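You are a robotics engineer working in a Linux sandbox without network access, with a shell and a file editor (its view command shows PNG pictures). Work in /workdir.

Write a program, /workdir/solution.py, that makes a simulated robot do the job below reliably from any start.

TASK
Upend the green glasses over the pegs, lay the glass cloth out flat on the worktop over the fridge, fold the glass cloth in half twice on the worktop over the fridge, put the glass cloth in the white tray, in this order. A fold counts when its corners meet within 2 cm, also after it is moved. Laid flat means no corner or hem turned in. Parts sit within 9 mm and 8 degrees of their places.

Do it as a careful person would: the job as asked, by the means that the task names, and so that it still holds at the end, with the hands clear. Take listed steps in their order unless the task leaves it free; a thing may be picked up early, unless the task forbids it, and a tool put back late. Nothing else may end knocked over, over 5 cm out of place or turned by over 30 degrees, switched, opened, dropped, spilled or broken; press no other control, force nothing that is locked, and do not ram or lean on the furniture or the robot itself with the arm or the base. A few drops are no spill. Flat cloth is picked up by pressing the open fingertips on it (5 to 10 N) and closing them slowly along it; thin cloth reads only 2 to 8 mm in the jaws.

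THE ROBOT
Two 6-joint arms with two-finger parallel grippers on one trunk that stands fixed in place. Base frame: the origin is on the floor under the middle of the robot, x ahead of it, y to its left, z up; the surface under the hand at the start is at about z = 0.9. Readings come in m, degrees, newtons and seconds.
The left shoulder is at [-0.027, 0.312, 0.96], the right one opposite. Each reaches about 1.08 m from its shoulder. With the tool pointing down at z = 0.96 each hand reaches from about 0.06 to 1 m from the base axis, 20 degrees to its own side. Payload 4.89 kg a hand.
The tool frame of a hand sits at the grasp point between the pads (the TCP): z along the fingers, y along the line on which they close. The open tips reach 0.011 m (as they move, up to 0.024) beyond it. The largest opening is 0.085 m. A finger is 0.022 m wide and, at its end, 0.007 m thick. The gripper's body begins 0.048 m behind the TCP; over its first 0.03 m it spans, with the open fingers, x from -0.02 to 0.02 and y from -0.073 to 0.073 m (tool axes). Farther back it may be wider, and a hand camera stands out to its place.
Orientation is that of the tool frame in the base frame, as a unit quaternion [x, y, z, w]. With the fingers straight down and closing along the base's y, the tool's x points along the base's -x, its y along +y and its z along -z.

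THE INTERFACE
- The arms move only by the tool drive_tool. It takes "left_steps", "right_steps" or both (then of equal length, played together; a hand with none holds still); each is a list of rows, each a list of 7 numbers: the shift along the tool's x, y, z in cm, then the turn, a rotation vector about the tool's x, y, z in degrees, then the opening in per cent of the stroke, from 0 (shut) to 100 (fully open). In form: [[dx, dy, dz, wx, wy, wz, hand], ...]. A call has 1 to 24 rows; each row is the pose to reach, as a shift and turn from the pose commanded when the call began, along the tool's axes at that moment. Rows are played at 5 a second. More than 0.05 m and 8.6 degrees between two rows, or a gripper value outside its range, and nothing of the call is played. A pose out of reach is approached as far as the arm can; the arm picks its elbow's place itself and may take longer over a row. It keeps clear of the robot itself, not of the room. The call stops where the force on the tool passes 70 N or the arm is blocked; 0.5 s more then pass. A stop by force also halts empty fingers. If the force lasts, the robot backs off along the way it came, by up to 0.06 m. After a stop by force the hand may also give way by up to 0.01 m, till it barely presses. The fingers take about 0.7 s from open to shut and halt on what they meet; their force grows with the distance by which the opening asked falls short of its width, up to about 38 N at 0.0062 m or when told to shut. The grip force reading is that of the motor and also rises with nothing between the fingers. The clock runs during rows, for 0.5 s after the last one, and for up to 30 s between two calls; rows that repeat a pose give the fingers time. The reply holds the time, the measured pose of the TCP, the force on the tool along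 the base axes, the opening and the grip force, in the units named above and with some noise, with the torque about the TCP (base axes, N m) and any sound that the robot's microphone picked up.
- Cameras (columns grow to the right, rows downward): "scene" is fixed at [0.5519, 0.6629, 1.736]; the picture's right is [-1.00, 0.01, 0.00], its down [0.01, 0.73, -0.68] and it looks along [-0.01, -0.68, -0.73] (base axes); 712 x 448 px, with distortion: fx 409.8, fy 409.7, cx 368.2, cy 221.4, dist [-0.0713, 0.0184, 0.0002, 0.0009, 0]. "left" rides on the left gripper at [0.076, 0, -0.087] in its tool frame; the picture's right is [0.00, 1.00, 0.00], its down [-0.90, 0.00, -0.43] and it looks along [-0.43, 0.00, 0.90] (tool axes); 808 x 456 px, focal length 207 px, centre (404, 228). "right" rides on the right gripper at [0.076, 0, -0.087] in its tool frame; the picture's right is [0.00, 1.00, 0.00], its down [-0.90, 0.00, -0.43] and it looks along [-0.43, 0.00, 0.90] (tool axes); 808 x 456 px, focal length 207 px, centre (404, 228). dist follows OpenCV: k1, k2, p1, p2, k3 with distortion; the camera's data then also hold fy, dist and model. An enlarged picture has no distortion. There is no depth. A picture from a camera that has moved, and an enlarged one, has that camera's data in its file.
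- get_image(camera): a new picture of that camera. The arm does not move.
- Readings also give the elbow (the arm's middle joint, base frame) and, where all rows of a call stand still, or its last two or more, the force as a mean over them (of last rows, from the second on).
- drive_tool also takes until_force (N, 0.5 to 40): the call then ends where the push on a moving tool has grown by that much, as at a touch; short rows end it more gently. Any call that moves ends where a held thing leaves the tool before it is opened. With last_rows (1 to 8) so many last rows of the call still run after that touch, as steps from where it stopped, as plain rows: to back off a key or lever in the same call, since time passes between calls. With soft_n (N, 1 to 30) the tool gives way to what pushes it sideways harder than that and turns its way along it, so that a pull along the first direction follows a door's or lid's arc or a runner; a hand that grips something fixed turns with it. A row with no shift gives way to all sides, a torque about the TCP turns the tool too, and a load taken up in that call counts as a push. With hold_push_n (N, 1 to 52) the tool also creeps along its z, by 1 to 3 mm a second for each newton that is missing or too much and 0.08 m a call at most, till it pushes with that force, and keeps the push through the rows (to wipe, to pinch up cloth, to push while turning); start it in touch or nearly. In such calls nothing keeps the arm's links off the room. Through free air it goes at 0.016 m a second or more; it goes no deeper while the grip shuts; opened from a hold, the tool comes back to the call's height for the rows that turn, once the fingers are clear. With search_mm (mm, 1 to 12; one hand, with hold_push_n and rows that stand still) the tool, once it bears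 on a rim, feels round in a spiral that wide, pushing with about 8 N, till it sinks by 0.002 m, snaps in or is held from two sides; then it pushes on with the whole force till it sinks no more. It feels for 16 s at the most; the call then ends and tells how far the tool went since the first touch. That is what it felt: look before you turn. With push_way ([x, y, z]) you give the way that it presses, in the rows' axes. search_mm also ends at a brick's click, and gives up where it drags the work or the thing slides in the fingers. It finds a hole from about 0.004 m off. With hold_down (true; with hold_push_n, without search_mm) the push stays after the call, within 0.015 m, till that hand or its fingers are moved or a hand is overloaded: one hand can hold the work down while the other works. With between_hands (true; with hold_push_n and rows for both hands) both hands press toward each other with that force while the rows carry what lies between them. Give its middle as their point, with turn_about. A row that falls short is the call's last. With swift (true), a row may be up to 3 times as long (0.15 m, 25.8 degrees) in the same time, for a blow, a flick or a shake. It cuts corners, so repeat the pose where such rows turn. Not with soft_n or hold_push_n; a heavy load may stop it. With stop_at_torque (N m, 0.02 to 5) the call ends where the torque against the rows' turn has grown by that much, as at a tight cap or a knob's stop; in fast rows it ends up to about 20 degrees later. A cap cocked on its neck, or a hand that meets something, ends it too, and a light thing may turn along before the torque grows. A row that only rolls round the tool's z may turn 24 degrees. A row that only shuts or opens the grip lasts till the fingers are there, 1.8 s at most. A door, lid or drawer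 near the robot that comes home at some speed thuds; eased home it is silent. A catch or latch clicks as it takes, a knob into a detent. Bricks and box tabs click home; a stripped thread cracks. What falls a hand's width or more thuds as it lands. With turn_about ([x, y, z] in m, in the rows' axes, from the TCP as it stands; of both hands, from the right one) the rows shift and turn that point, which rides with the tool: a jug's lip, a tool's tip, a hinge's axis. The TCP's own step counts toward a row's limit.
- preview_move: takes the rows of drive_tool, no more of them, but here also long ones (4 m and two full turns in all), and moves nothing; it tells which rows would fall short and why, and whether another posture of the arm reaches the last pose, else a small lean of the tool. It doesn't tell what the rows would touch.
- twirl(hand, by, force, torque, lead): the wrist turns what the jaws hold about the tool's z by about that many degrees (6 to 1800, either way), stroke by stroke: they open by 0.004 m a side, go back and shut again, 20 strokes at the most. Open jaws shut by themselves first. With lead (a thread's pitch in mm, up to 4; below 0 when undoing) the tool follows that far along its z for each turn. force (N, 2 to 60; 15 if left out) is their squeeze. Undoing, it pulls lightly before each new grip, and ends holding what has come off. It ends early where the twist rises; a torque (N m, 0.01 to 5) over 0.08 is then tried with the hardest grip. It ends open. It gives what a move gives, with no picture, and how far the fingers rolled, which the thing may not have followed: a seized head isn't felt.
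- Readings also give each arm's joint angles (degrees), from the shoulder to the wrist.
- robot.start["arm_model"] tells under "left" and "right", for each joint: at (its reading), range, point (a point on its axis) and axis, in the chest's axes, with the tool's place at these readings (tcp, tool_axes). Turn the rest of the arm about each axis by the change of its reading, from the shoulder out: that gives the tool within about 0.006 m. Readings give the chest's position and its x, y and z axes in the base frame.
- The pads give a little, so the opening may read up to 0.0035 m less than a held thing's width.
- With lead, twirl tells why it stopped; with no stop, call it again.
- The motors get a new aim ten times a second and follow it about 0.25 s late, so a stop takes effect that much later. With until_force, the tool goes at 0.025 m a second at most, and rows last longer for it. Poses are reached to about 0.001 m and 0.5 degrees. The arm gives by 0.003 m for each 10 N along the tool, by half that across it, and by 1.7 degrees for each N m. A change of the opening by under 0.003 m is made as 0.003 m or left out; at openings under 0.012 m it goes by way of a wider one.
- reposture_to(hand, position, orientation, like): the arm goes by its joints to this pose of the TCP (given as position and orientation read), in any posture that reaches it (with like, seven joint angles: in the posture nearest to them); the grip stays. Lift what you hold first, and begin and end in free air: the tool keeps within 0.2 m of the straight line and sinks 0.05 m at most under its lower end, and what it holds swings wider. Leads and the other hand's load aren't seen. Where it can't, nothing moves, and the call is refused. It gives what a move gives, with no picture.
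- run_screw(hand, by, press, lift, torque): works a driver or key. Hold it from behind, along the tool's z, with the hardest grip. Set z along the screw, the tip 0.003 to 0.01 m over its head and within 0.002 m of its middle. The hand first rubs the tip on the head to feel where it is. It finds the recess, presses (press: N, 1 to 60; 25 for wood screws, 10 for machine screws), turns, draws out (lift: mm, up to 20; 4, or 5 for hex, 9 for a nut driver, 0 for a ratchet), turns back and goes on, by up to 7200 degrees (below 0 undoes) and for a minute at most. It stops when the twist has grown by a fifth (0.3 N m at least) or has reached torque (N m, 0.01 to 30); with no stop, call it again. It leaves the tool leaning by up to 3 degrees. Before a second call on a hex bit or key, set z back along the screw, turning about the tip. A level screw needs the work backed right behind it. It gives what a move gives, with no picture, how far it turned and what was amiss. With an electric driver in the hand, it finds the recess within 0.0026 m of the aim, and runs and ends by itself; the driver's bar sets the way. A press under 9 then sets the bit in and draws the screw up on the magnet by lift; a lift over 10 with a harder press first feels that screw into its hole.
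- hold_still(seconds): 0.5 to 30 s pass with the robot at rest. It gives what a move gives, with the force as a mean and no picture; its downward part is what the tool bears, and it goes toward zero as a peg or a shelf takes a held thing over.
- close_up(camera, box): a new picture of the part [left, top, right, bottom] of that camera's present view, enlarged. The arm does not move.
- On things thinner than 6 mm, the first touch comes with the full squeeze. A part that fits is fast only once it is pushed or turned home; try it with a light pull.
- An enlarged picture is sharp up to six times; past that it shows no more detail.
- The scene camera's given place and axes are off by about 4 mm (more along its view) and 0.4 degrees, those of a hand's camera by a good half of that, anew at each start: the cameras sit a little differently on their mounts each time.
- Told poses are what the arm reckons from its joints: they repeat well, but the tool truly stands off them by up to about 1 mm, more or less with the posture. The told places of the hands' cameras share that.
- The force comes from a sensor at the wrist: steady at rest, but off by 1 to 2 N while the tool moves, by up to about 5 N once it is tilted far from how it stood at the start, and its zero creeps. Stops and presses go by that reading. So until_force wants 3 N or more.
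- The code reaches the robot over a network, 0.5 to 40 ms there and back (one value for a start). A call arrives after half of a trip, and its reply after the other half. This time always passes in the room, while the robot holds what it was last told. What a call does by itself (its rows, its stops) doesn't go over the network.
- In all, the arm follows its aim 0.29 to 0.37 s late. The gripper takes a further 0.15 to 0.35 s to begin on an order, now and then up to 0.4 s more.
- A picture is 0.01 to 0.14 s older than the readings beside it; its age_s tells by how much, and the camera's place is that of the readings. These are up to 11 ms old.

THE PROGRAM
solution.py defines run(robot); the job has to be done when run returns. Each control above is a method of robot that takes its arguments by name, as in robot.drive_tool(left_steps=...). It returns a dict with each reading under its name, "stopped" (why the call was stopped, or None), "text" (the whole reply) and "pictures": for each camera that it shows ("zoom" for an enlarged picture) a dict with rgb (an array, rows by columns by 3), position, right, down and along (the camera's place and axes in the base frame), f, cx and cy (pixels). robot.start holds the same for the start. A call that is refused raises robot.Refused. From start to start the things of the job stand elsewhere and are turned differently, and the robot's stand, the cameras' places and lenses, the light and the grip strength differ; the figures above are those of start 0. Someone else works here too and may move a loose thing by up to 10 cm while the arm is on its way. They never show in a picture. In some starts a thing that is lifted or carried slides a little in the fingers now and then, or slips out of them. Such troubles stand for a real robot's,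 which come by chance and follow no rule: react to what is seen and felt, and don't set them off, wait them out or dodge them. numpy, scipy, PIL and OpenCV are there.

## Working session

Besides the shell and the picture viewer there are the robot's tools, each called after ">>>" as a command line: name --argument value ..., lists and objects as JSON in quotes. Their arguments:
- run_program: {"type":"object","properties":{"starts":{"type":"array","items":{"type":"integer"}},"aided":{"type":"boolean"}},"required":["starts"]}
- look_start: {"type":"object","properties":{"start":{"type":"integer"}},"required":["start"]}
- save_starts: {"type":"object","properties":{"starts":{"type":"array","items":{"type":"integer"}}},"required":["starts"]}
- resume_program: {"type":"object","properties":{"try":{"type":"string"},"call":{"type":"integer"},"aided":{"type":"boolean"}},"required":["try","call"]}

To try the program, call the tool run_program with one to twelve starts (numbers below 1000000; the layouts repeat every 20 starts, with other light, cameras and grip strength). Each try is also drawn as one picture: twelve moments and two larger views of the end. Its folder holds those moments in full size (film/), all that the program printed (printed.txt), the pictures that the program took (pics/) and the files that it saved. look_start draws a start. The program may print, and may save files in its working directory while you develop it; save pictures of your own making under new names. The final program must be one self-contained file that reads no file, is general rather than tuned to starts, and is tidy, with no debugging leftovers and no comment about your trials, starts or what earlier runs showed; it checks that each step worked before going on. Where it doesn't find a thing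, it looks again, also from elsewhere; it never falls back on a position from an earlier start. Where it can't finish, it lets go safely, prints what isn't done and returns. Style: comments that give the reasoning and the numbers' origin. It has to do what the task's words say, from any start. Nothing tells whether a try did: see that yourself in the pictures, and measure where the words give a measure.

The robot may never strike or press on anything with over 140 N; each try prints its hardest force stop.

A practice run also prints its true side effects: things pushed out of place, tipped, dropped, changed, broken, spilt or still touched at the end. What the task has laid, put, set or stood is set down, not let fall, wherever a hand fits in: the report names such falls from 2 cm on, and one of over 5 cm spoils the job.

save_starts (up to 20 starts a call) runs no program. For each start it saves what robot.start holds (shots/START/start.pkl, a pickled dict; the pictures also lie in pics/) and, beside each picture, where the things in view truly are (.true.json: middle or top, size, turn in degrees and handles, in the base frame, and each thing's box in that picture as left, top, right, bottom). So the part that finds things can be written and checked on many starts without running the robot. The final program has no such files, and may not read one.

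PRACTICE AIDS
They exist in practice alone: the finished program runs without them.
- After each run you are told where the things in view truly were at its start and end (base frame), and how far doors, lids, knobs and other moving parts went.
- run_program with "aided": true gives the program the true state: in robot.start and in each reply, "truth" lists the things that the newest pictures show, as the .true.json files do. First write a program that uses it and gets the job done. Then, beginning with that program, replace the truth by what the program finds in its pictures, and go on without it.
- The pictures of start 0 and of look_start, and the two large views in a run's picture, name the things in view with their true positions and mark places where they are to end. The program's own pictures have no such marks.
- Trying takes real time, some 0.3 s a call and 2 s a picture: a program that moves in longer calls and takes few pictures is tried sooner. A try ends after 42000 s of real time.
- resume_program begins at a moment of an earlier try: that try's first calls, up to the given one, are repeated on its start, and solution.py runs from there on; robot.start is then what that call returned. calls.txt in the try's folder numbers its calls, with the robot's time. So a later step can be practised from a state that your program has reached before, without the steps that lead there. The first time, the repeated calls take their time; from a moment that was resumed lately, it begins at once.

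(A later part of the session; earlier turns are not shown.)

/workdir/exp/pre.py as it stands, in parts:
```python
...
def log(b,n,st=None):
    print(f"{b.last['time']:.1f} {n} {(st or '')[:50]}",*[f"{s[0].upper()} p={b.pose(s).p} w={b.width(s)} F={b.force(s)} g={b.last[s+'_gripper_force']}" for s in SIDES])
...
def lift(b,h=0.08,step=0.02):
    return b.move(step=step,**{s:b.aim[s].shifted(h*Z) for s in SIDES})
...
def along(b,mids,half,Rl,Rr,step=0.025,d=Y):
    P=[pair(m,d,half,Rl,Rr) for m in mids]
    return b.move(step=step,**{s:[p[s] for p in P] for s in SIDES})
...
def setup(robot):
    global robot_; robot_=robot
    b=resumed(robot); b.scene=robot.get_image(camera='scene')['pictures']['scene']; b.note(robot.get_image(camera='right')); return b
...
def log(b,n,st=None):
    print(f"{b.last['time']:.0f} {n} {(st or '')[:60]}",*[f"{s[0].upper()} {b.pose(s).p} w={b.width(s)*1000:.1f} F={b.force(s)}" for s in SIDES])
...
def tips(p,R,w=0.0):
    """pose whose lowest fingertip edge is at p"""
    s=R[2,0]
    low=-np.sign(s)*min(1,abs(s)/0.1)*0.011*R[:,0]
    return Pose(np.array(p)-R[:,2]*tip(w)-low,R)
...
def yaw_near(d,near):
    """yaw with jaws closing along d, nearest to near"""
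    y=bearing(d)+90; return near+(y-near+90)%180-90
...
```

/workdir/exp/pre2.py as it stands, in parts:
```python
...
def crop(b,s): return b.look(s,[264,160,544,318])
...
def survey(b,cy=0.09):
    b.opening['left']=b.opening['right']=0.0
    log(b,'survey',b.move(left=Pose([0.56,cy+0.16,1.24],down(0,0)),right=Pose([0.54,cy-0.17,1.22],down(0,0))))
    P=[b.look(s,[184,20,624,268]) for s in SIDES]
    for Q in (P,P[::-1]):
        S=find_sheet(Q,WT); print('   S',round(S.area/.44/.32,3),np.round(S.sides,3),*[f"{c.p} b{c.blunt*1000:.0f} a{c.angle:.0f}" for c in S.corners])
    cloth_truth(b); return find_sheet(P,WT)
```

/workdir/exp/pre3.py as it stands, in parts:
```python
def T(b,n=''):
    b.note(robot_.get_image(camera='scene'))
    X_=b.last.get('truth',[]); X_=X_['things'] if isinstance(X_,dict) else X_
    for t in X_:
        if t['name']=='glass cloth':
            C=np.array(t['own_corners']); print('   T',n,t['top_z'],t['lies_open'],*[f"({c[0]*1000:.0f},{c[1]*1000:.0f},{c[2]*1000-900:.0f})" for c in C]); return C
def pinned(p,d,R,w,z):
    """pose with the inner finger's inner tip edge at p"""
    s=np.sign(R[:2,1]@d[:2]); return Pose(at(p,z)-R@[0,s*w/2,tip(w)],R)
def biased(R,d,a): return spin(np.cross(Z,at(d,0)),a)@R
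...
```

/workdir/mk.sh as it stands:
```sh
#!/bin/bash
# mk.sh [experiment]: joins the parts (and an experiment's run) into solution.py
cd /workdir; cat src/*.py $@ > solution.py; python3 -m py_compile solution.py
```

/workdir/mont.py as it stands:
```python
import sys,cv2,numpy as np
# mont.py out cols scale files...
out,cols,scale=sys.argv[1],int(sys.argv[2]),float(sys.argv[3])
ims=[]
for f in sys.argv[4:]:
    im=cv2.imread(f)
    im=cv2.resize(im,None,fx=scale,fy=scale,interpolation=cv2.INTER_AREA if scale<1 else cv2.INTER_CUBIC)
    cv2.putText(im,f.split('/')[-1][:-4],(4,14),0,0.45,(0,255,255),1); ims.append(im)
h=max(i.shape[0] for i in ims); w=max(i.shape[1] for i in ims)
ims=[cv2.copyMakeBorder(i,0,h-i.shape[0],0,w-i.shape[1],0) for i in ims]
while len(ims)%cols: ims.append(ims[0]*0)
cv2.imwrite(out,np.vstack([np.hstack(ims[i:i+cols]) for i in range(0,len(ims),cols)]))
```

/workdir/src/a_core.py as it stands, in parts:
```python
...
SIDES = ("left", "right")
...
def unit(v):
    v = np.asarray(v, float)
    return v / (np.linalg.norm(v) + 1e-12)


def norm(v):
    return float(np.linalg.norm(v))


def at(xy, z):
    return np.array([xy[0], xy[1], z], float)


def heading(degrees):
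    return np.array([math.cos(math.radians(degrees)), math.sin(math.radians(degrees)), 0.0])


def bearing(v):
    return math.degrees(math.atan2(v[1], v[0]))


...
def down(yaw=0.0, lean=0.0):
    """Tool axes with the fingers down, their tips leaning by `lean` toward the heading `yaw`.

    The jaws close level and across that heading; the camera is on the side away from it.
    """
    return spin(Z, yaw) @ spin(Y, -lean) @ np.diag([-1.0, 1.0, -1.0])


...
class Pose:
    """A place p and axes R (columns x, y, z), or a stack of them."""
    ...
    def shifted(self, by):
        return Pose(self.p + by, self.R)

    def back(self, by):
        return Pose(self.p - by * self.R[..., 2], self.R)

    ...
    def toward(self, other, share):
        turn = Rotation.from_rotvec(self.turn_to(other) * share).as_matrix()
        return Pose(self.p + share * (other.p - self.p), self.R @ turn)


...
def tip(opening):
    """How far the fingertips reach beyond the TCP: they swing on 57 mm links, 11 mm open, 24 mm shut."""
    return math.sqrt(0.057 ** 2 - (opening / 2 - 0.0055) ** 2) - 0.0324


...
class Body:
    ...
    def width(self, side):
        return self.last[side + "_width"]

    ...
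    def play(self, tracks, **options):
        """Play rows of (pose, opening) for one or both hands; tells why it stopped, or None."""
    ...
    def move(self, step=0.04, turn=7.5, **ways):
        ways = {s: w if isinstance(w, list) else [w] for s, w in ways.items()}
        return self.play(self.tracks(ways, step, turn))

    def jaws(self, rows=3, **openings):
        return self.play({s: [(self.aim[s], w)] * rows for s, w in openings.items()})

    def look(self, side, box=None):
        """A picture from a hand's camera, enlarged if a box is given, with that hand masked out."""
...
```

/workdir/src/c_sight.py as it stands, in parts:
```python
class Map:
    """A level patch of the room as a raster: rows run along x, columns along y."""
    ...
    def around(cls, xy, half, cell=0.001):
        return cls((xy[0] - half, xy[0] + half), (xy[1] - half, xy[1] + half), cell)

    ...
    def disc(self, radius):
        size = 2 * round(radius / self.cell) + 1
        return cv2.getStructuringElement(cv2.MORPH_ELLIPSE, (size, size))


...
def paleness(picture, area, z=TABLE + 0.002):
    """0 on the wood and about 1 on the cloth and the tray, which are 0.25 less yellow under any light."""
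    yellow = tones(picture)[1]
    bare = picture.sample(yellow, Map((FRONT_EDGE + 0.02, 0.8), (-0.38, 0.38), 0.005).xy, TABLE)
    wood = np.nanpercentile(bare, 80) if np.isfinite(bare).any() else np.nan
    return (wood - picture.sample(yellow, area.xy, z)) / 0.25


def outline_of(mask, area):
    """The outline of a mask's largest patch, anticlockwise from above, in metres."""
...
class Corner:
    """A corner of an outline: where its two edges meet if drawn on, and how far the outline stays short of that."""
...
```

>>> resume_program --try "runs/013_start0" --call 193 --aided true

```text
start 0: the program ran to its end; ended at 493 s after 85 calls; force stops 0; side effects: none; picture: runs/022_start0/film.png
truly, at the start (base frame, m): peg board middle [0.861, -0.254, 0.947], turned -72.0 degrees; green juice glass middle [0.638, -0.128, 0.97], turned -93.0 degrees; green juice glass middle [0.671, -0.285, 0.97], turned -112.0 degrees; green juice glass middle [0.689, -0.37, 0.97], turned -83.0 degrees; green juice glass middle [0.68, -0.442, 0.97], turned -90.0 degrees; green juice glass middle [0.675, -0.522, 0.97], turned -99.0 degrees; glass cloth middle [0.473, -0.271, 0.916], its own corners [[0.364, -0.347, 0.901], [0.594, -0.361, 0.903], [0.588, -0.199, 0.901], [0.357, -0.215, 0.901]], 28% lying open; worktop over the fridge top [0.57, 0.06, 0.9], turned -90.0 degrees; cloth tray top [0.454, -0.483, 0.904], turned -1.0 degrees; white tray middle [0.454, -0.483, 0.915], turned -1.0 degrees
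truly, at the end (base frame, m): peg board middle [0.86, -0.254, 0.947], turned -72.0 degrees; green juice glass middle [0.817, -0.118, 0.986], turned -147.0 degrees; green juice glass middle [0.838, -0.186, 0.986], turned -127.0 degrees; green juice glass middle [0.904, -0.384, 0.986], turned -27.0 degrees; green juice glass middle [0.883, -0.32, 0.986], turned 140.0 degrees; green juice glass middle [0.862, -0.252, 0.986], turned 161.0 degrees; glass cloth middle [0.673, 0.251, 0.906], its own corners [[0.558, 0.257, 0.901], [0.765, 0.37, 0.904], [0.743, 0.359, 0.902], [0.752, 0.335, 0.901]], 31% lying open; worktop over the fridge top [0.57, 0.06, 0.9], turned -90.0 degrees; cloth tray top [0.454, -0.483, 0.904], turned -1.0 degrees; small wine glass middle [0.62, 0.495, 0.976], turned -90.0 degrees; teaspoon middle [0.65, 0.415, 0.907], turned -4.0 degrees; dimpled highball glass middle [0.625, 0.61, 0.968], turned -70.0 degrees; kettle switch middle [0.834, 0.492, 0.938], turned to 0.0 degrees (shut 0.0, open 14.0)
truly, parts that move: kitchen scale tare button slides from 0 (shut) to 2 (open) mm: -0 at the start, -0 to -0 on the way, -0 at the end; fridge wall switch turns from 0 (shut) to 14 (open) degrees: -0 at the start, -0 to -0 on the way, -0 at the end; kettle switch turns from 0 (shut) to 14 (open) degrees: 0 at the start, 0 to 0 on the way, 0 at the end; kettle lid turns from 0 (shut) to 82 (open) degrees: -0 at the start, -0 to -0 on the way, -0 at the end
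18 0.51 (428,336,1) (449,307,15) (713,293,9) (734,308,1)
   T released 0.917 0.52 (428,336,1) (431,317,14) (723,327,10) (734,308,1)
424 iron  L [0.713 0.3   0.916] w=77.6 F=[-2.4 -0.6  6. ] R [0.442 0.307 0.917] w=77.6 F=[ 2.6 -0.7  7.7]
   tq [-0.39, 0.18, -0.02] [-0.2, -0.23, 0.06]
   T ironed 0.917 0.53 (425,337,1) (423,326,10) (725,334,6) (736,312,1)
   T  0.917 0.53 (425,337,1) (423,326,10) (725,334,6) (736,312,1)
431 drag  L [0.723 0.312 0.926] w=0.0 F=[-2.5  0.4  2.1] R [0.43  0.318 0.928] w=0.0 F=[1.6 0.1 1.4]
   T dragged out 12 0.916 0.54 (427,342,1) (422,333,9) (730,342,4) (741,320,1)
437 drag  L [0.716 0.303 0.926] w=0.0 F=[2.1 2.8 5.9] R [0.44  0.309 0.927] w=0.0 F=[-1.6  1.1  5.3]
   T dragged in 12 0.916 0.52 (431,338,1) (424,331,9) (727,339,3) (738,317,1)
445 survey  L [0.56  0.311 1.238] w=0.0 F=[ 1.4  1.2 -0.5] R [ 0.539 -0.02   1.218] w=0.0 F=[-0.4  0.   0.4]
   S 0.504 [0.214 0.322 0.227 0.316] [0.417 0.337] b7 a91 [0.421 0.123] b1 a95 [0.743 0.115] b-2 a85 [0.733 0.341] b9 a95
   S 0.492 [0.213 0.316 0.22  0.313] [0.42  0.331] b4 a92 [0.426 0.118] b4 a95 [0.742 0.118] b-4 a90 [0.733 0.337] b7 a94
   T 0.916 0.52 [0.431, 0.338, 0.901] [0.424, 0.331, 0.909] [0.727, 0.339, 0.903] [0.738, 0.317, 0.901]
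left aim [0.733 0.341]
right aim [0.743 0.115]
462 pinch  L [0.426 0.322 0.926] w=2.0 F=[ 1.7 -4.9  9. ] R [0.433 0.136 0.927] w=2.3 F=[-0.3  5.2  9.4]
   T pinched 0.92 0.52 (423,341,1) (426,321,20) (718,337,3) (729,315,1)
468 fold  L [0.703 0.307 0.937] w=2.0 F=[-0.3  0.7 -0.7] R [0.709 0.144 0.939] w=2.3 F=[-0.4  0.5  3.4]
   T deposit 0.934 0.29 (532,237,1) (703,306,31) (717,337,7) (729,315,1)
   T released 0.933 0.3 (533,235,1) (739,326,4) (719,337,3) (729,315,1)
480 iron  L [0.711 0.318 0.917] w=76.8 F=[-1.5 -0.8  7.5] R [0.723 0.051 1.032] w=16.4 F=[0.1 0.4 0.4]
   tq [-0.48, 0.15, 0.02]
488 iron  L [0.711 0.367 1.023] w=76.0 F=[ 0.9  1.3 -0.6] R [0.718 0.134 0.919] w=76.8 F=[-1.3  1.8  5.3]
   tq [0.11, 0.17, 0.01]
   T ironed 0.933 0.31 (558,257,1) (765,370,4) (743,359,2) (752,335,1)
493 survey  L [0.56 0.31 1.24] w=0.0 F=[ 0.6  1.1 -0.9] R [ 0.539 -0.021  1.22 ] w=0.0 F=[ 0.3  0.3 -0.1]
   S 0.279 [0.236 0.137 0.24  0.161] [0.599 0.374] b7 a90 [0.605 0.138] b4 a94 [0.742 0.131] binf a136 [0.76  0.371] b5 a86
   S 0.272 [0.236 0.133 0.237 0.157] [0.603 0.368] b4 a94 [0.61  0.132] b8 a93 [0.743 0.13 ] binf a139 [0.76  0.366] b2 a86
   T 0.933 0.31 [0.558, 0.257, 0.901] [0.765, 0.37, 0.904] [0.743, 0.359, 0.902] [0.752, 0.335, 0.901]
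```

```bash
cd /workdir; head -22 runs/022_start0/printed.txt | cut -c1-200; cd runs/022_start0/pics; ls *zoom.png | tr '\n' ' '; F=($(ls *zoom.png)); python3 /workdir/mont.py /workdir/v/m.png 3 0.62 ${F[3]} ${F[4]} ${F[9]} ${F[5]} ${F[6]} ${F[10]} ${F[7]} ${F[8]} ${F[11]} ${F[12]} ${F[13]} ${F[15]}
```

```text
363 survey  L [0.561 0.25  1.239] w=0.0 F=[ 0.2  1.  -1.1] R [ 0.54  -0.081  1.219] w=0.0 F=[ 0.2  0.5 -0.2]
   S 0.955 [0.431 0.312 0.438 0.311] [0.415 0.321] b2 a87 [ 0.411 -0.109] b3 a98 [ 0.722 -0.128] b0 a86 [0.726 0.309] b9 a89
   S 0.947 [0.433 0.308 0.432 0.314] [0.413 0.322] b3 a82 [ 0.415 -0.111] b2 a99 [ 0.723 -0.127] b-1 a90 [0.726 0.305] b7 a89
   T 0.91 0.99 [0.415, 0.318, 0.901] [0.42, -0.112, 0.901] [0.725, -0.12, 0.907] [0.723, 0.305, 0.901]
375 iron  L [0.702 0.283 0.917] w=71.4 F=[-3.9 -2.   7.6] R [0.442 0.294 0.919] w=69.0 F=[ 4.2 -1.4  6.9]
   tq [-0.27, 0.29, -0.03] [-0.21, -0.23, 0.09]
   T corners ironed 0.91 1.0 (422,327,1) (431,-97,1) (739,-107,6) (729,326,1)
385 iron  L [ 0.699 -0.101  0.917] w=71.8 F=[-1.7  2.7  8.2] R [ 0.438 -0.085  0.919] w=68.6 F=[2.  2.3 8.4]
   tq [0.07, 0.27, 0.0] [0.14, -0.19, 0.03]
   T corners ironed 0.907 1.0 (422,327,1) (428,-102,2) (738,-107,5) (729,326,1)
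393 survey  L [0.555 0.249 1.234] w=0.0 F=[ 1.   0.9 -1.1] R [ 0.542 -0.077  1.215] w=0.0 F=[0.  0.1 0.2]
   S 0.957 [0.431 0.313 0.439 0.315] [0.419 0.331] b4 a84 [ 0.422 -0.101] b2 a95 [ 0.735 -0.114] b1 a87 [0.734 0.326] b5 a87
   S 0.949 [0.434 0.308 0.433 0.318] [0.417 0.331] b6 a79 [ 0.427 -0.103] b0 a96 [ 0.735 -0.111] b-2 a93 [0.734 0.322] b5 a87
   T 0.907 1.0 [0.422, 0.327, 0.901] [0.428, -0.102, 0.902] [0.738, -0.107, 0.905] [0.729, 0.326, 0.901]
left aim [0.734 0.326]
right aim [0.419 0.331]
406 pinch  L [ 0.714 -0.09   0.925] w=2.0 F=[ 2.2 -1.5  8.3] R [ 0.446 -0.077  0.926] w=2.7 F=[-1.9 -1.7  9.9]
   T pinched 0.916 0.97 (426,325,1) (448,-82,7) (719,-85,3) (730,316,1)
413 fold stopped in row 8 (left hand): the held thing left the tool;  L [0.706 0.295 0.935] w=0.8 F=[0.2 1.1 0.1] R [0.445 0.302 0.935] w=2.7 F=[0.  0.4 0.5]
   T deposit 0.918 0.51 (428,336,1) (449,307,15) (713,293,9) (734,308,1)
   T released 0.917 0.52 (428,336,1) (431,317,14) (723,327,10) (734,308,1)
424 iron  L [0.713 0.3   0.916] w=77.6 F=[-2.4 -0.6  6. ] R [0.442 0.307 0.917] w=77.6 F=[ 2.6 -0.7  7.7]
235_zoom.png 239_zoom.png 240_zoom.png 255_zoom.png 256_zoom.png 269_zoom.png 270_zoom.png 275_zoom.png 276_zoom.png 291_zoom.png 292_zoom.png 304_zoom.png 305_zoom.png 311_zoom.png 316_zoom.png 320_zoom.png 321_zoom.png 
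```

View /workdir/v/m.png

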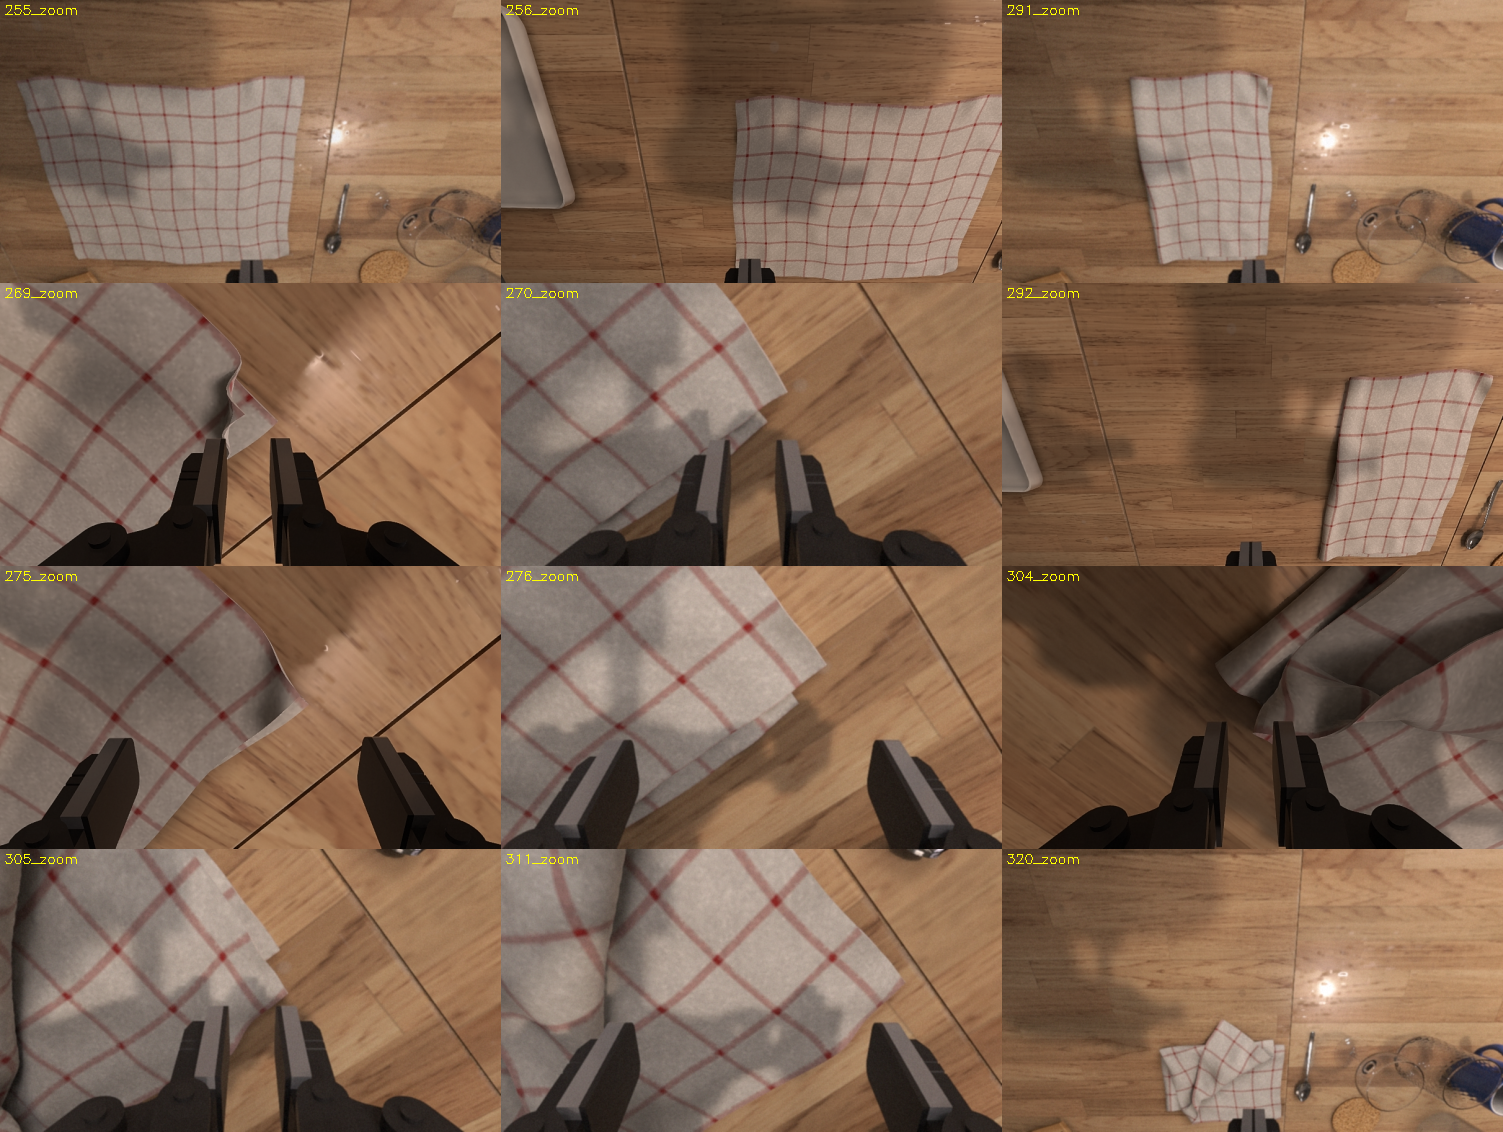

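```bash
cd /workdir
for r in 016 018; do grep -E "   T|pinch|lay|up|stretch" runs/${r}_start0/printed.txt | cut -c1-150; echo; done; cat exp/e6.py | head -40; cd runs/018_start0/pics; ls *zoom.png | tr '\n' ' '; ls ../../016_start0/pics/*zoom.png | xargs -n1 basename | tr '\n' ' '
```

```text
   T 0.91 0.99 [0.415, 0.318, 0.901] [0.42, -0.112, 0.901] [0.725, -0.12, 0.907] [0.723, 0.305, 0.901]
373 pinch  L [0.572 0.296 0.925] w=2.3 F=[-0.9  0.4  6.1] R [ 0.568 -0.099  0.926] w=2.3 F=[-1.1  1.3  7. ]
   T 0.923 0.9 [0.435, 0.319, 0.901] [0.447, -0.114, 0.901] [0.717, -0.119, 0.906] [0.705, 0.308, 0.901]
376 up  L [0.569 0.296 1.117] w=2.3 F=[ 0.4  0.6 -1.5] R [ 0.57  -0.1    1.117] w=2.3 F=[ 0.2  0.8 -0.5]
   T 1.107 0.09 [0.552, 0.315, 0.954] [0.564, -0.114, 0.974] [0.578, -0.117, 0.937] [0.563, 0.31, 0.959]
380 lay  L [0.6   0.267 0.933] w=2.3 F=[0.  0.3 1.3] R [ 0.601 -0.128  0.933] w=2.3 F=[-0.3  0.4  1.1]
   T 0.924 0.52 [0.461, 0.288, 0.908] [0.482, -0.144, 0.904] [0.449, -0.147, 0.901] [0.468, 0.288, 0.905]
   T 0.916 0.54 [0.462, 0.288, 0.909] [0.481, -0.143, 0.904] [0.449, -0.147, 0.901] [0.468, 0.288, 0.905]
398 pinch  L [0.501 0.402 1.237] w=0.0 F=[ 0.8  1.2 -0.3] R [0.539 0.068 0.927] w=9.0 F=[-0.7  0.4  7.7]
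   T 0.942 0.47 [0.465, 0.267, 0.909] [0.484, -0.118, 0.903] [0.454, -0.126, 0.901] [0.47, 0.269, 0.906]
400 up  L [0.501 0.402 1.237] w=0.0 F=[ 0.3  0.8 -0.4] R [0.539 0.066 1.167] w=8.6 F=[ 0.2  0.6 -0.1]
   T 1.162 0.1 [0.461, 0.058, 0.947] [0.523, 0.052, 0.951] [0.534, 0.027, 0.901] [0.588, 0.122, 0.904]
405 lay  L [0.501 0.402 1.236] w=0.0 F=[ 0.6  0.9 -0.5] R [ 0.52  -0.081  0.938] w=8.6 F=[0.  0.8 0.6]
   T 0.944 0.25 [0.425, 0.109, 0.901] [0.524, 0.094, 0.906] [0.512, 0.026, 0.901] [0.59, 0.11, 0.913]
   T 0.943 0.27 [0.417, 0.075, 0.901] [0.521, 0.075, 0.905] [0.509, 0.008, 0.901] [0.591, 0.108, 0.915]

   T 0.91 0.99 [0.415, 0.318, 0.901] [0.42, -0.112, 0.901] [0.725, -0.12, 0.907] [0.723, 0.305, 0.901]
380 pinch  L [0.705 0.094 0.925] w=3.5 F=[-1.4  1.2  8.6] R [0.436 0.095 0.926] w=5.1 F=[-0.3  1.5 10.2]
   T 0.922 0.89 [0.417, 0.295, 0.901] [0.432, -0.097, 0.901] [0.74, -0.087, 0.906] [0.723, 0.281, 0.901]
383 up  L [0.703 0.086 1.15 ] w=2.3 F=[ 0.1  0.7 -0.9] R [0.436 0.101 1.151] w=2.3 F=[ 0.4  0.3 -0.3]
   T 1.145 0.1 [0.415, 0.111, 0.926] [0.436, 0.101, 0.924] [0.74, 0.075, 0.939] [0.688, 0.114, 0.948]
388 lay  L [ 0.663 -0.02   0.931] w=2.3 F=[ 0.2  2.  -0.1] R [ 0.396 -0.021  0.932] w=2.3 F=[0.1 0.7 1. ]
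   T 0.931 0.5 [0.373, 0.18, 0.901] [0.391, 0.178, 0.901] [0.702, 0.166, 0.901] [0.641, 0.163, 0.905]
   T 0.922 0.52 [0.38, 0.179, 0.901] [0.394, 0.177, 0.901] [0.705, 0.156, 0.901] [0.662, 0.146, 0.903]
413 pinch  L [0.535 0.145 0.926] w=3.5 F=[ 1.1 -1.9  8.6] R [ 0.538 -0.029  0.927] w=4.3 F=[0.2 2.7 9.1]
   T 0.928 0.43 [0.412, 0.182, 0.902] [0.42, 0.178, 0.901] [0.672, 0.146, 0.901] [0.632, 0.135, 0.902]
416 up  L [0.54  0.146 1.088] w=3.1 F=[ 1.6  0.4 -1.3] R [ 0.534 -0.029  1.089] w=3.9 F=[-0.3  0.7  0.2]
   T 1.085 0.08 [0.532, 0.19, 0.948] [0.537, 0.181, 0.955] [0.536, 0.144, 0.923] [0.544, 0.148, 0.955]
420 lay  L [0.58  0.148 0.936] w=3.1 F=[0.  1.1 0.5] R [ 0.58  -0.028  0.937] w=4.3 F=[-0.4  0.9  0.7]
   T 0.933 0.25 [0.458, 0.192, 0.901] [0.466, 0.181, 0.901] [0.441, 0.143, 0.901] [0.502, 0.141, 0.906]
   T 0.927 0.28 [0.484, 0.191, 0.901] [0.492, 0.182, 0.901] [0.467, 0.144, 0.902] [0.528, 0.141, 0.906]
443 pinch  L [0.619 0.135 0.927] w=4.3 F=[0.1 0.1 9.1] R [ 0.616 -0.035  0.928] w=5.1 F=[1.  1.6 9.1]
   T 0.931 0.25 [0.502, 0.19, 0.901] [0.51, 0.181, 0.901] [0.484, 0.146, 0.901] [0.546, 0.141, 0.906]
445 up  L [0.617 0.135 1.126] w=4.3 F=[ 1.   1.1 -0.6] R [ 0.616 -0.035  1.127] w=4.3 F=[0.3 0.6 0.2]
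   T 1.129 0.08 [0.603, 0.19, 0.987] [0.606, 0.173, 0.986] [0.61, 0.146, 0.961] [0.619, 0.145, 0.995]
   T 1.128 0.09 [0.318, -0.597, 1.002] [0.338, -0.579, 0.997] [0.355, -0.566, 0.964] [0.366, -0.561, 0.995]
456 lay  L [ 0.369 -0.414  0.939] w=4.3 F=[ 0.3  1.1 -1.4] R [ 0.538 -0.414  0.943] w=4.3 F=[1.7 0.4 2. ]
   T 0.943 0.24 [0.324, -0.545, 0.924] [0.338, -0.546, 0.909] [0.358, -0.563, 0.905] [0.36, -0.535, 0.905]
   T 0.933 0.27 [0.324, -0.545, 0.925] [0.338, -0.547, 0.909] [0.359, -0.563, 0.905] [0.361, -0.536, 0.905]

def lay_path(end,d,L,z=0.912):
    """fingertip places: hanging length L, laid toward d, ending at end"""
    d=at(d,0)
    return [at(end,TABLE+L+0.025)-d*(L+0.05),at(end,TABLE+L-0.005)-d*(L+0.02),at(end,TABLE+0.04)-d*0.05,at(end,z)]
def run(robot):
    b=setup(robot)
    S=survey(b); c=[k.p for k in S.corners]
    ml,mr=(c[0]+c[3])/2,(c[1]+c[2])/2; e=unit(ml-mr); y=bearing(e)
    pl,pr=ml-0.02*e,mr+0.02*e
    Rl,Rr=down(y-180),down(y)
    b.move(left=Pose(at(pl,1.12),Rl),right=Pose(at(pr,1.12),Rr))
    pinch2(b,dict(left=(pl,Rl),right=(pr,Rr)),w=0.05); cloth_truth(b)
    half=norm(pl-pr)/2; mid=(pl+pr)/2; Rl,Rr=down(-90),down(90)
    log(b,'up',along(b,[at(mid,1.0),at(mid,1.12)],half,Rl,Rr,step=0.03))
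    b.look('right'); b.look('scene'); cloth_truth(b)
    P=[p+tip(0)*Z for p in lay_path((0.60,0.07),X,0.135)]
    log(b,'lay',along(b,P,half,Rl,Rr)); cloth_truth(b)
    b.jaws(left=0.02,right=0.02)
    b.move(step=0.01,**{k:b.aim[k].shifted(0.04*X) for k in SIDES}); lift(b,0.15,0.04)
    S=survey(b); c=[k.p for k in S.corners]
    # fold 2, one hand in the middle
    m=np.mean(c,0); e=unit(c[3]+c[2]-c[0]-c[1]); R=down(bearing(e))
    b.move(left=Pose([0.5,0.4,1.24],down()),right=Pose(at(m,1.1),R))
    pinch2(b,dict(right=(m,R)),w=0.06); cloth_truth(b)
    log(b,'up',b.move(step=0.03,right=Pose(at(m,1.17),down())))
    b.look('right'); b.look('scene'); b.look('left'); cloth_truth(b)
    log(b,'lay',b.move(step=0.025,right=[tips(p,down()) for p in lay_path((0.52,-0.08),-Y,0.19,0.916)])); cloth_truth(b)
    b.jaws(right=0.025)
    b.move(step=0.01,right=b.aim['right'].shifted(-0.045*Y)); lift(b,0.1,0.04)
    S=survey(b)
235_zoom.png 239_zoom.png 240_zoom.png 249_zoom.png 250_zoom.png 258_zoom.png 259_zoom.png 266_zoom.png 267_zoom.png 275_zoom.png 276_zoom.png 280_zoom.png 281_zoom.png 294_zoom.png 235_zoom.png 239_zoom.png 240_zoom.png 252_zoom.png 253_zoom.png 267_zoom.png 268_zoom.png 
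```

```bash
cd /workdir && cat > exp/pre4.py <<'EOF'
def corner_near(picture,c):
    area=Map.around(c.p+0.02*c.inward,0.09)
    pale=paleness(picture,area)
    mask=cv2.morphologyEx((pale>0.55).astype(np.uint8),cv2.MORPH_OPEN,area.disc(0.002))
    o=outline_of(mask,area)
    if o is None: return c
    blind=cv2.dilate(np.isnan(pale).astype(np.uint8),area.disc(0.004))
    cells=np.round((o-area.origin)/area.cell).astype(int)
    o=o[(blind[cells[:,0],cells[:,1]]==0)&(np.linalg.norm(o-c.p,axis=1)<0.06)]
    return Corner(o,-c.inward) if len(o)>30 else c
def iron(b,G,D=0.07,push=7,z=0.908,bias=2.0,wmax=0.068):
    def pose(s,v):
        p,d,R=G[s]; return pinned(p+d*D,d,biased(R,d,bias),v,z)
    for s in G: b.opening[s]=0.014
    b.move(step=0.03,**{s:[pose(s,.014).shifted(0.035*Z),pose(s,.014)] for s in G})
    ws=[.014]*4+list(np.arange(.02,wmax+1e-4,.006))+[wmax]
    log(b,'iron',b.play({s:[(pose(s,v),v) for v in ws] for s in G},hold_push_n=push))
    b.move(**{s:b.aim[s].shifted(0.06*Z) for s in G})
def pinch6(b,G,push=8,z=.906,fixed=1.0,bias=0):
    def pose(s,v):
        p,d,R,w=G[s]; return pinned(p-d*(1-fixed)*(w-v)/2,d,biased(R,d,-bias),v,z)
    for s,g in G.items(): b.opening[s]=g[3]
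    b.move(**{s:[pose(s,g[3]).shifted(0.05*Z),pose(s,g[3]).shifted(.02*Z),pose(s,g[3])] for s,g in G.items()})
    def rows(s):
        w=G[s][3]; ws=[w]*4+list(np.linspace(w,.012,9)[1:])+[0,0]
        return [(pose(s,v),v) for v in ws]
    log(b,'pinch',b.play({s:rows(s) for s in G},hold_push_n=push))
    return all(b.width(s)>0.0008 for s in G)
def show(c): return f"({c.p[0]*1000:.0f},{c.p[1]*1000:.0f}) tip({c.tip[0]*1000:.0f},{c.tip[1]*1000:.0f}) a{c.angle:.0f} d{bearing(c.inward):.0f}"
def rollaxes(az,lean,cam=-1):
    z=heading(az)*math.sin(math.radians(lean))-Z*math.cos(math.radians(lean))
    y=unit(np.cross(z,cam*X)); return np.array([np.cross(y,z),y,z]).T
EOF
cat > exp/e13.py <<'EOF'
def fold(b,S,moves,near,hold=0.034,w=0.044,r=0.036,z=0.910,bias=0,single=False,zi=.908,zp=.906):
    G,src,dst,yaws={}, {}, {}, {}
    for s,(i,j) in moves.items():
        src[s],dst[s]=S.corners[i],S.corners[j]; yaws[s]=yaw_near(src[s].inward,near[s])
    b.opening['left']=b.opening['right']=w
    b.move(**{s:[Pose(at(src[s].p+hold*src[s].inward,1.12),down(yaws[s])),Pose(at(src[s].p+.015*src[s].inward,1.02),down(yaws[s]))] for s in moves})
    for s in moves:
        c=corner_near(b.look(s),src[s]); print(s,'src',show(src[s]),'->',show(c))
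        if np.isfinite(c.blunt): src[s].p=c.p
        G[s]=(src[s].p+hold*src[s].inward,src[s].inward,down(yaws[s]),w)
    ok=pinch6(b,G,bias=bias,z=zp); T(b,'pinched')
    if not ok: return False
    y1={s:yaws[s]+(bearing(-dst[s].inward)-bearing(src[s].inward)+180)%360-180 for s in moves}
    def way(s,t,h=None):
        a,c=G[s][0],dst[s].p+r*dst[s].inward; span=norm(c-a)
        return tips(at(a+t*(c-a),z+(max(0,span*min(t,1-t)-.012) if h is None else h)),down(yaws[s]+(y1[s]-yaws[s])*np.clip((t-.1)/.7,0,1)))
    log(b,'fold',b.move(step=0.02,**{s:[way(s,.06,.015),way(s,.25),way(s,.5),way(s,.8)] for s in moves})); T(b,'3/4')
    for s in moves:
        c=corner_near(b.look(s),dst[s]); print(s,'dst',show(dst[s]),'->',show(c))
        if np.isfinite(c.blunt) and norm(c.p-dst[s].p)<.025: dst[s].p=c.p
    log(b,'fold',b.move(step=0.012,**{s:[way(s,.95,.004),way(s,1)] for s in moves})); T(b,'deposit')
    I={s:(dst[s].p,dst[s].inward,down(y1[s])) for s in moves}
    b.jaws(left=0.014,right=0.014)
    b.move(step=.01,**{k:[b.aim[k].shifted(-at(I[k][1],0)*.022+.010*Z),b.aim[k].shifted(-at(I[k][1],0)*.03+.04*Z)] for k in moves})
    crop(b,'right'); crop(b,'left'); T(b,'released')
    if single:
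        b.move(right=b.aim['right'].shifted([0,-.06,.05])); iron(b,{'left':I['left']},z=zi); crop(b,'left')
        b.move(left=b.aim['left'].shifted([0,.04,.05])); iron(b,{'right':I['right']},z=zi); crop(b,'right')
    else:
        iron(b,I,z=zi); crop(b,'right'); crop(b,'left')
    T(b,'ironed'); lift(b,0.1,0.04); return I
def carry(b,S,tray,w=0.05,hold=.036):
    G={s:(S.corners[i].p+hold*S.corners[i].inward,S.corners[i].inward,down(yaw_near(S.corners[i].inward,y)),w) for s,i,y in (('left',3,-90),('right',2,90))}
    b.move(**{s:Pose(at(g[0],1.1),g[2]) for s,g in G.items()})
    ok=pinch6(b,G,bias=4,z=.912,push=9); T(b,'pinched')
    crop(b,'left'); crop(b,'right')
    if not ok: return
    P={s:g[0] for s,g in G.items()}; e=unit(P['left']-P['right']); R={s:g[2] for s,g in G.items()}
    half=norm(P['left']-P['right'])/2; mid=(P['left']+P['right'])/2
    log(b,'up',along(b,[at(mid-[.1,0],1.13)],half,R['left'],R['right'],step=0.03,d=at(e,0))); T(b,'hanging')
    tx,ty=tray; mid=mid-[.1,0]
    ways={s:[] for s in SIDES}
    def add(p,ang,Rl,Rr):
        ways['left'].append(tips(p+half*heading(ang),Rl)); ways['right'].append(tips(p-half*heading(ang),Rr))
    for t in (.33,.67,1):
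        add(at(mid+t*(np.array([tx,-.15])-mid),1.11),90+90*t,Pose(0*Z,R['left']).toward(Pose(0*Z,rollaxes(-80,30)),t).R,Pose(0*Z,R['right']).toward(Pose(0*Z,rollaxes(-130,30,1)),t).R)
    add(at((tx,ty-.082),1.11),180,rollaxes(-80,55),rollaxes(-125,55,1))
    log(b,'over',b.move(step=0.03,**ways)); T(b,'over')
    ways={s:[] for s in SIDES}
    add(at((tx,ty-.082),1.05),180,rollaxes(-80,55),rollaxes(-125,55,1))
    add(at((tx,ty+.012),.95),180,rollaxes(-85,35),rollaxes(-130,42,1))
    add(at((tx,ty+.05),.920),180,rollaxes(-85,28),rollaxes(-130,35,1))
    log(b,'lay',b.move(step=0.02,**ways)); T(b,'laid')
    b.jaws(left=0.024,right=0.024)
    log(b,'off',b.move(step=0.02,**{s:b.aim[s].back(0.1) for s in SIDES}))
    log(b,'off',b.move(left=[b.aim['left'].shifted([0,.2,.1]),Pose([.45,.1,1.2],down())]))
    b.move(right=[Pose([.55,-.3,1.2],down(90)),Pose([.5,-.4,1.2],down())]); b.look('right',[204,20,604,245]); T(b,'end')
def run(robot):
    b=setup(robot)
    S=survey(b)
    b.move(right=Pose([0.44,-0.1,1.15],down()))
    b.move(left=Pose([0.68,0.1,1.15],down()))
    if not fold(b,S,dict(left=(2,3),right=(1,0)),dict(left=0,right=0)): return
    b.move(right=Pose([0.44,-0.1,1.2],down()))
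    S=survey(b,0.15)
    if not fold(b,S,dict(left=(0,3),right=(1,2)),dict(left=-90,right=90),hold=0.038,r=0.040,w=0.05,z=0.914,bias=2.2,single=True,zi=.914,zp=.908): return
    S=survey(b,0.15)
    carry(b,S,(.454,-.483))
EOF
./mk.sh exp/pre.py exp/pre2.py exp/pre3.py exp/pre4.py exp/e13.py
```

```text
(no output)
```

>>> resume_program --try "runs/013_start0" --call 193 --aided true

```text
start 0: the program crashed; ended at 446 s after 71 calls; force stops 0; side effects: none; picture: runs/023_start0/film.png
truly, at the start (base frame, m): peg board middle [0.861, -0.254, 0.947], turned -72.0 degrees; green juice glass middle [0.638, -0.128, 0.97], turned -93.0 degrees; green juice glass middle [0.671, -0.285, 0.97], turned -112.0 degrees; green juice glass middle [0.689, -0.37, 0.97], turned -83.0 degrees; green juice glass middle [0.68, -0.442, 0.97], turned -90.0 degrees; green juice glass middle [0.675, -0.522, 0.97], turned -99.0 degrees; glass cloth middle [0.473, -0.271, 0.916], its own corners [[0.364, -0.347, 0.901], [0.594, -0.361, 0.903], [0.588, -0.199, 0.901], [0.357, -0.215, 0.901]], 28% lying open; worktop over the fridge top [0.57, 0.06, 0.9], turned -90.0 degrees; cloth tray top [0.454, -0.483, 0.904], turned -1.0 degrees; white tray middle [0.454, -0.483, 0.915], turned -1.0 degrees
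truly, at the end (base frame, m): peg board middle [0.86, -0.254, 0.947], turned -72.0 degrees; green juice glass middle [0.817, -0.118, 0.986], turned -147.0 degrees; green juice glass middle [0.904, -0.384, 0.986], turned -27.0 degrees; glass cloth middle [0.675, 0.184, 0.905], its own corners [[0.722, 0.297, 0.906], [0.723, 0.29, 0.905], [0.731, 0.301, 0.902], [0.719, 0.308, 0.901]], 27% lying open; worktop over the fridge top [0.57, 0.06, 0.9], turned -90.0 degrees; cloth tray top [0.454, -0.483, 0.904], turned -1.0 degrees; teaspoon middle [0.65, 0.415, 0.907], turned -4.0 degrees; kitchen scale tare button middle [0.864, 0.205, 0.919], slid to -0.0 (shut 0.0, open 0.002); small wine glass middle [0.62, 0.495, 0.976], turned -90.0 degrees; kettle switch middle [0.834, 0.492, 0.938], turned to 0.0 degrees (shut 0.0, open 14.0); kitchen scale middle [0.95, 0.26, 0.909], turned -90.0 degrees; coaster middle [0.765, 0.53, 0.903], turned -82.0 degrees; kettle middle [0.93, 0.516, 1.014], turned -90.0 degrees; kettle lid middle [0.931, 0.544, 1.115], turned to -0.0 degrees (shut 0.0, open 82.0); kettle base middle [0.93, 0.548, 0.911], turned -90.0 degrees; fridge wall switch middle [1.084, 0.0, 1.125], turned to -0.0 degrees (shut 0.0, open 14.0)
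truly, parts that move: kitchen scale tare button slides from 0 (shut) to 2 (open) mm: -0 at the start, -0 to -0 on the way, -0 at the end; fridge wall switch turns from 0 (shut) to 14 (open) degrees: -0 at the start, -0 to -0 on the way, -0 at the end; kettle switch turns from 0 (shut) to 14 (open) degrees: 0 at the start, 0 to 0 on the way, 0 at the end; kettle lid turns from 0 (shut) to 82 (open) degrees: -0 at the start, -0 to -0 on the way, -0 at the end
9 0.926] w=2.7 F=[-1.4  3.6  7.3] R [0.437 0.145 0.927] w=3.5 F=[-2.7 -1.2  9. ]
   T pinched 0.921 0.48 (443,307,1) (452,313,21) (733,292,4) (723,304,1)
416 fold  L [0.647 0.282 0.972] w=2.7 F=[ 0.   0.1 -0.6] R [0.647 0.124 0.975] w=3.5 F=[-0.2  1.4  0.2]
   T 3/4 0.967 0.28 (650,278,48) (640,288,66) (728,294,4) (719,305,1)
left dst (724,305) tip(737,288) a93 d-134 -> (730,296) tip(730,296) a90 d-134
right dst (728,91) tip(725,90) a82 d138 -> (747,91) tip(739,91) a76 d144
419 fold  L [0.696 0.275 0.934] w=3.1 F=[-0.5  0.9  0.4] R [0.717 0.117 0.936] w=3.5 F=[-1.3  1.8  3.7]
   T deposit 0.937 0.26 (699,271,11) (689,281,29) (726,302,9) (715,308,1)
   T released 0.927 0.27 (709,271,6) (719,291,8) (729,301,4) (717,308,1)
429 iron  L [0.699 0.277 0.92 ] w=68.3 F=[-1.3  0.   5.1] R [0.739 0.037 1.025] w=13.7 F=[0.  0.4 0.4]
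437 iron  L [0.699 0.318 1.028] w=67.5 F=[ 0.2  1.2 -0.2] R [0.72  0.115 0.922] w=68.6 F=[-1.5  2.2  7. ]
   T ironed 0.921 0.27 (722,297,6) (723,290,5) (731,301,2) (719,308,1)
442 survey  L [0.559 0.309 1.236] w=0.0 F=[ 0.7  1.2 -0.4] R [ 0.538 -0.019  1.209] w=0.0 F=[0.2 0.1 0.5]
   S 0.253 [0.23  0.17  0.216 0.167] [0.569 0.274] b4 a83 [0.626 0.052] b3 a87 [0.787 0.102] b3 a87 [0.732 0.311] b12 a82
   S 0.241 [0.23  0.165 0.212 0.156] [0.572 0.28 ] b8 a75 [0.628 0.057] b1 a87 [0.788 0.102] b4 a83 [0.726 0.305] b6 a89
   T 0.921 0.27 [0.722, 0.297, 0.906] [0.723, 0.29, 0.905] [0.731, 0.301, 0.902] [0.719, 0.308, 0.901]
Traceback (most recent call last):
  File "solution.py", line 744, in run
    carry(b,S,(.454,-.483))
    ~~~~~^^^^^^^^^^^^^^^^^^
  File "solution.py", line 711, in carry
    ok=pinch6(b,G,bias=4,z=.912,push=9); T(b,'pinched')
  File "solution.py", line 671, in pinch6
    log(b,'pinch',b.play({s:rows(s) for s in G},hold_push_n=push))
                  ~~~~~~^^^^^^^^^^^^^^^^^^^^^^^^^^^^^^^^^^^^^^^^^
  File "solution.py", line 262, in play
    reply = self.note(self.robot.drive_tool(**rows, **options))
                      ~~~~~~~~~~~~~~~~~~~~~^^^^^^^^^^^^^^^^^^^
Refused: row 1 steps farther than a row can; nothing moved
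```

```bash
cd /workdir; cut -c1-170 runs/023_start0/printed.txt | grep -v "^   S"
```

```text
363 survey  L [0.561 0.25  1.239] w=0.0 F=[ 0.2  1.  -1.1] R [ 0.54  -0.081  1.219] w=0.0 F=[ 0.2  0.5 -0.2]
   T 0.91 0.99 [0.415, 0.318, 0.901] [0.42, -0.112, 0.901] [0.725, -0.12, 0.907] [0.723, 0.305, 0.901]
left src (722,-128) tip(725,-126) a86 d131 -> (724,-126) tip(725,-121) a88 d132
right src (411,-109) tip(418,-113) a98 d43 -> (417,-107) tip(420,-114) a107 d43
375 pinch  L [ 0.701 -0.101  0.925] w=1.6 F=[ 0.4 -1.5  7.6] R [ 0.442 -0.082  0.926] w=3.1 F=[-1.1 -1.8  9.3]
   T pinched 0.919 0.97 (415,314,1) (445,-87,1) (701,-100,9) (722,302,1)
381 fold  L [0.701 0.207 0.995] w=1.6 F=[-1.   1.  -0.1] R [0.441 0.219 0.994] w=3.1 F=[ 1.3 -0.4  0.5]
   T 3/4 0.988 0.52 (416,318,1) (446,225,69) (700,206,80) (722,299,1)
left dst (726,309) tip(719,304) a89 d-132 -> (728,304) tip(720,302) a92 d-136
right dst (415,321) tip(414,318) a87 d-47 -> (424,316) tip(420,314) a94 d-52
384 fold  L [0.702 0.278 0.931] w=1.6 F=[ 0.6  0.  -1. ] R [0.45 0.29 0.93] w=3.1 F=[ 0.3 -0.1  0.2]
   T deposit 0.924 0.5 (417,333,1) (454,295,5) (702,278,16) (722,302,1)
   T released 0.923 0.5 (418,333,1) (448,301,23) (711,294,20) (722,303,1)
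393 iron  L [0.701 0.278 0.919] w=69.0 F=[-1.1 -1.4  7.1] R [0.451 0.289 0.92 ] w=69.0 F=[ 0.3 -1.4  5.5]
   T ironed 0.916 0.5 (418,333,1) (433,326,13) (736,291,5) (726,304,1)
401 survey  L [0.559 0.309 1.237] w=0.0 F=[-0.1  0.7 -0.4] R [ 0.54  -0.022  1.215] w=0.0 F=[-0.4 -0.2  0.2]
   T 0.916 0.5 [0.418, 0.333, 0.901] [0.433, 0.326, 0.913] [0.736, 0.291, 0.905] [0.726, 0.304, 0.901]
left src (419,333) tip(418,329) a88 d-51 -> (423,337) tip(422,335) a87 d-50
right src (406,119) tip(406,120) a90 d39 -> (409,121) tip(411,123) a86 d39
412 pinch  L [0.446 0.309 0.926] w=2.7 F=[-1.4  3.6  7.3] R [0.437 0.145 0.927] w=3.5 F=[-2.7 -1.2  9. ]
   T pinched 0.921 0.48 (443,307,1) (452,313,21) (733,292,4) (723,304,1)
416 fold  L [0.647 0.282 0.972] w=2.7 F=[ 0.   0.1 -0.6] R [0.647 0.124 0.975] w=3.5 F=[-0.2  1.4  0.2]
   T 3/4 0.967 0.28 (650,278,48) (640,288,66) (728,294,4) (719,305,1)
left dst (724,305) tip(737,288) a93 d-134 -> (730,296) tip(730,296) a90 d-134
right dst (728,91) tip(725,90) a82 d138 -> (747,91) tip(739,91) a76 d144
419 fold  L [0.696 0.275 0.934] w=3.1 F=[-0.5  0.9  0.4] R [0.717 0.117 0.936] w=3.5 F=[-1.3  1.8  3.7]
   T deposit 0.937 0.26 (699,271,11) (689,281,29) (726,302,9) (715,308,1)
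   T released 0.927 0.27 (709,271,6) (719,291,8) (729,301,4) (717,308,1)
429 iron  L [0.699 0.277 0.92 ] w=68.3 F=[-1.3  0.   5.1] R [0.739 0.037 1.025] w=13.7 F=[0.  0.4 0.4]
437 iron  L [0.699 0.318 1.028] w=67.5 F=[ 0.2  1.2 -0.2] R [0.72  0.115 0.922] w=68.6 F=[-1.5  2.2  7. ]
   T ironed 0.921 0.27 (722,297,6) (723,290,5) (731,301,2) (719,308,1)
442 survey  L [0.559 0.309 1.236] w=0.0 F=[ 0.7  1.2 -0.4] R [ 0.538 -0.019  1.209] w=0.0 F=[0.2 0.1 0.5]
   T 0.921 0.27 [0.722, 0.297, 0.906] [0.723, 0.29, 0.905] [0.731, 0.301, 0.902] [0.719, 0.308, 0.901]
Traceback (most recent call last):
  File "solution.py", line 744, in run
    carry(b,S,(.454,-.483))
    ~~~~~^^^^^^^^^^^^^^^^^^
  File "solution.py", line 711, in carry
    ok=pinch6(b,G,bias=4,z=.912,push=9); T(b,'pinched')
  File "solution.py", line 671, in pinch6
    log(b,'pinch',b.play({s:rows(s) for s in G},hold_push_n=push))
                  ~~~~~~^^^^^^^^^^^^^^^^^^^^^^^^^^^^^^^^^^^^^^^^^
  File "solution.py", line 262, in play
    reply = self.note(self.robot.drive_tool(**rows, **options))
                      ~~~~~~~~~~~~~~~~~~~~~^^^^^^^^^^^^^^^^^^^
Refused: row 1 steps farther than a row can; nothing moved
```

```bash
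cd /workdir; tail -5 runs/023_start0/calls.txt | cut -c1-300; cd runs/023_start0/pics; ls *.png | tr '\n' ' '; F=($(ls *zoom.png)); python3 /workdir/mont.py /workdir/v/m.png 3 0.62 ${F[3]} ${F[4]} ${F[7]} ${F[5]} ${F[6]} ${F[8]} ${F[9]} ${F[10]} ${F[13]} ${F[11]} ${F[12]} ${F[14]}
```

```text
259 441.8 s drive_tool
260 441.8 s close_up
261 441.9 s close_up
262 444.4 s drive_tool
263 445.6 s drive_tool
235_zoom.png 236_scene.png 237_right.png 239_zoom.png 240_zoom.png 244_left.png 245_right.png 248_scene.png 251_scene.png 252_left.png 253_right.png 255_scene.png 258_zoom.png 259_zoom.png 260_scene.png 264_zoom.png 265_zoom.png 266_scene.png 270_zoom.png 271_zoom.png 273_left.png 274_right.png 277_scene.png 279_scene.png 280_left.png 281_right.png 283_scene.png 286_zoom.png 287_zoom.png 288_scene.png 293_zoom.png 298_zoom.png 299_scene.png 302_zoom.png 303_zoom.png 
```

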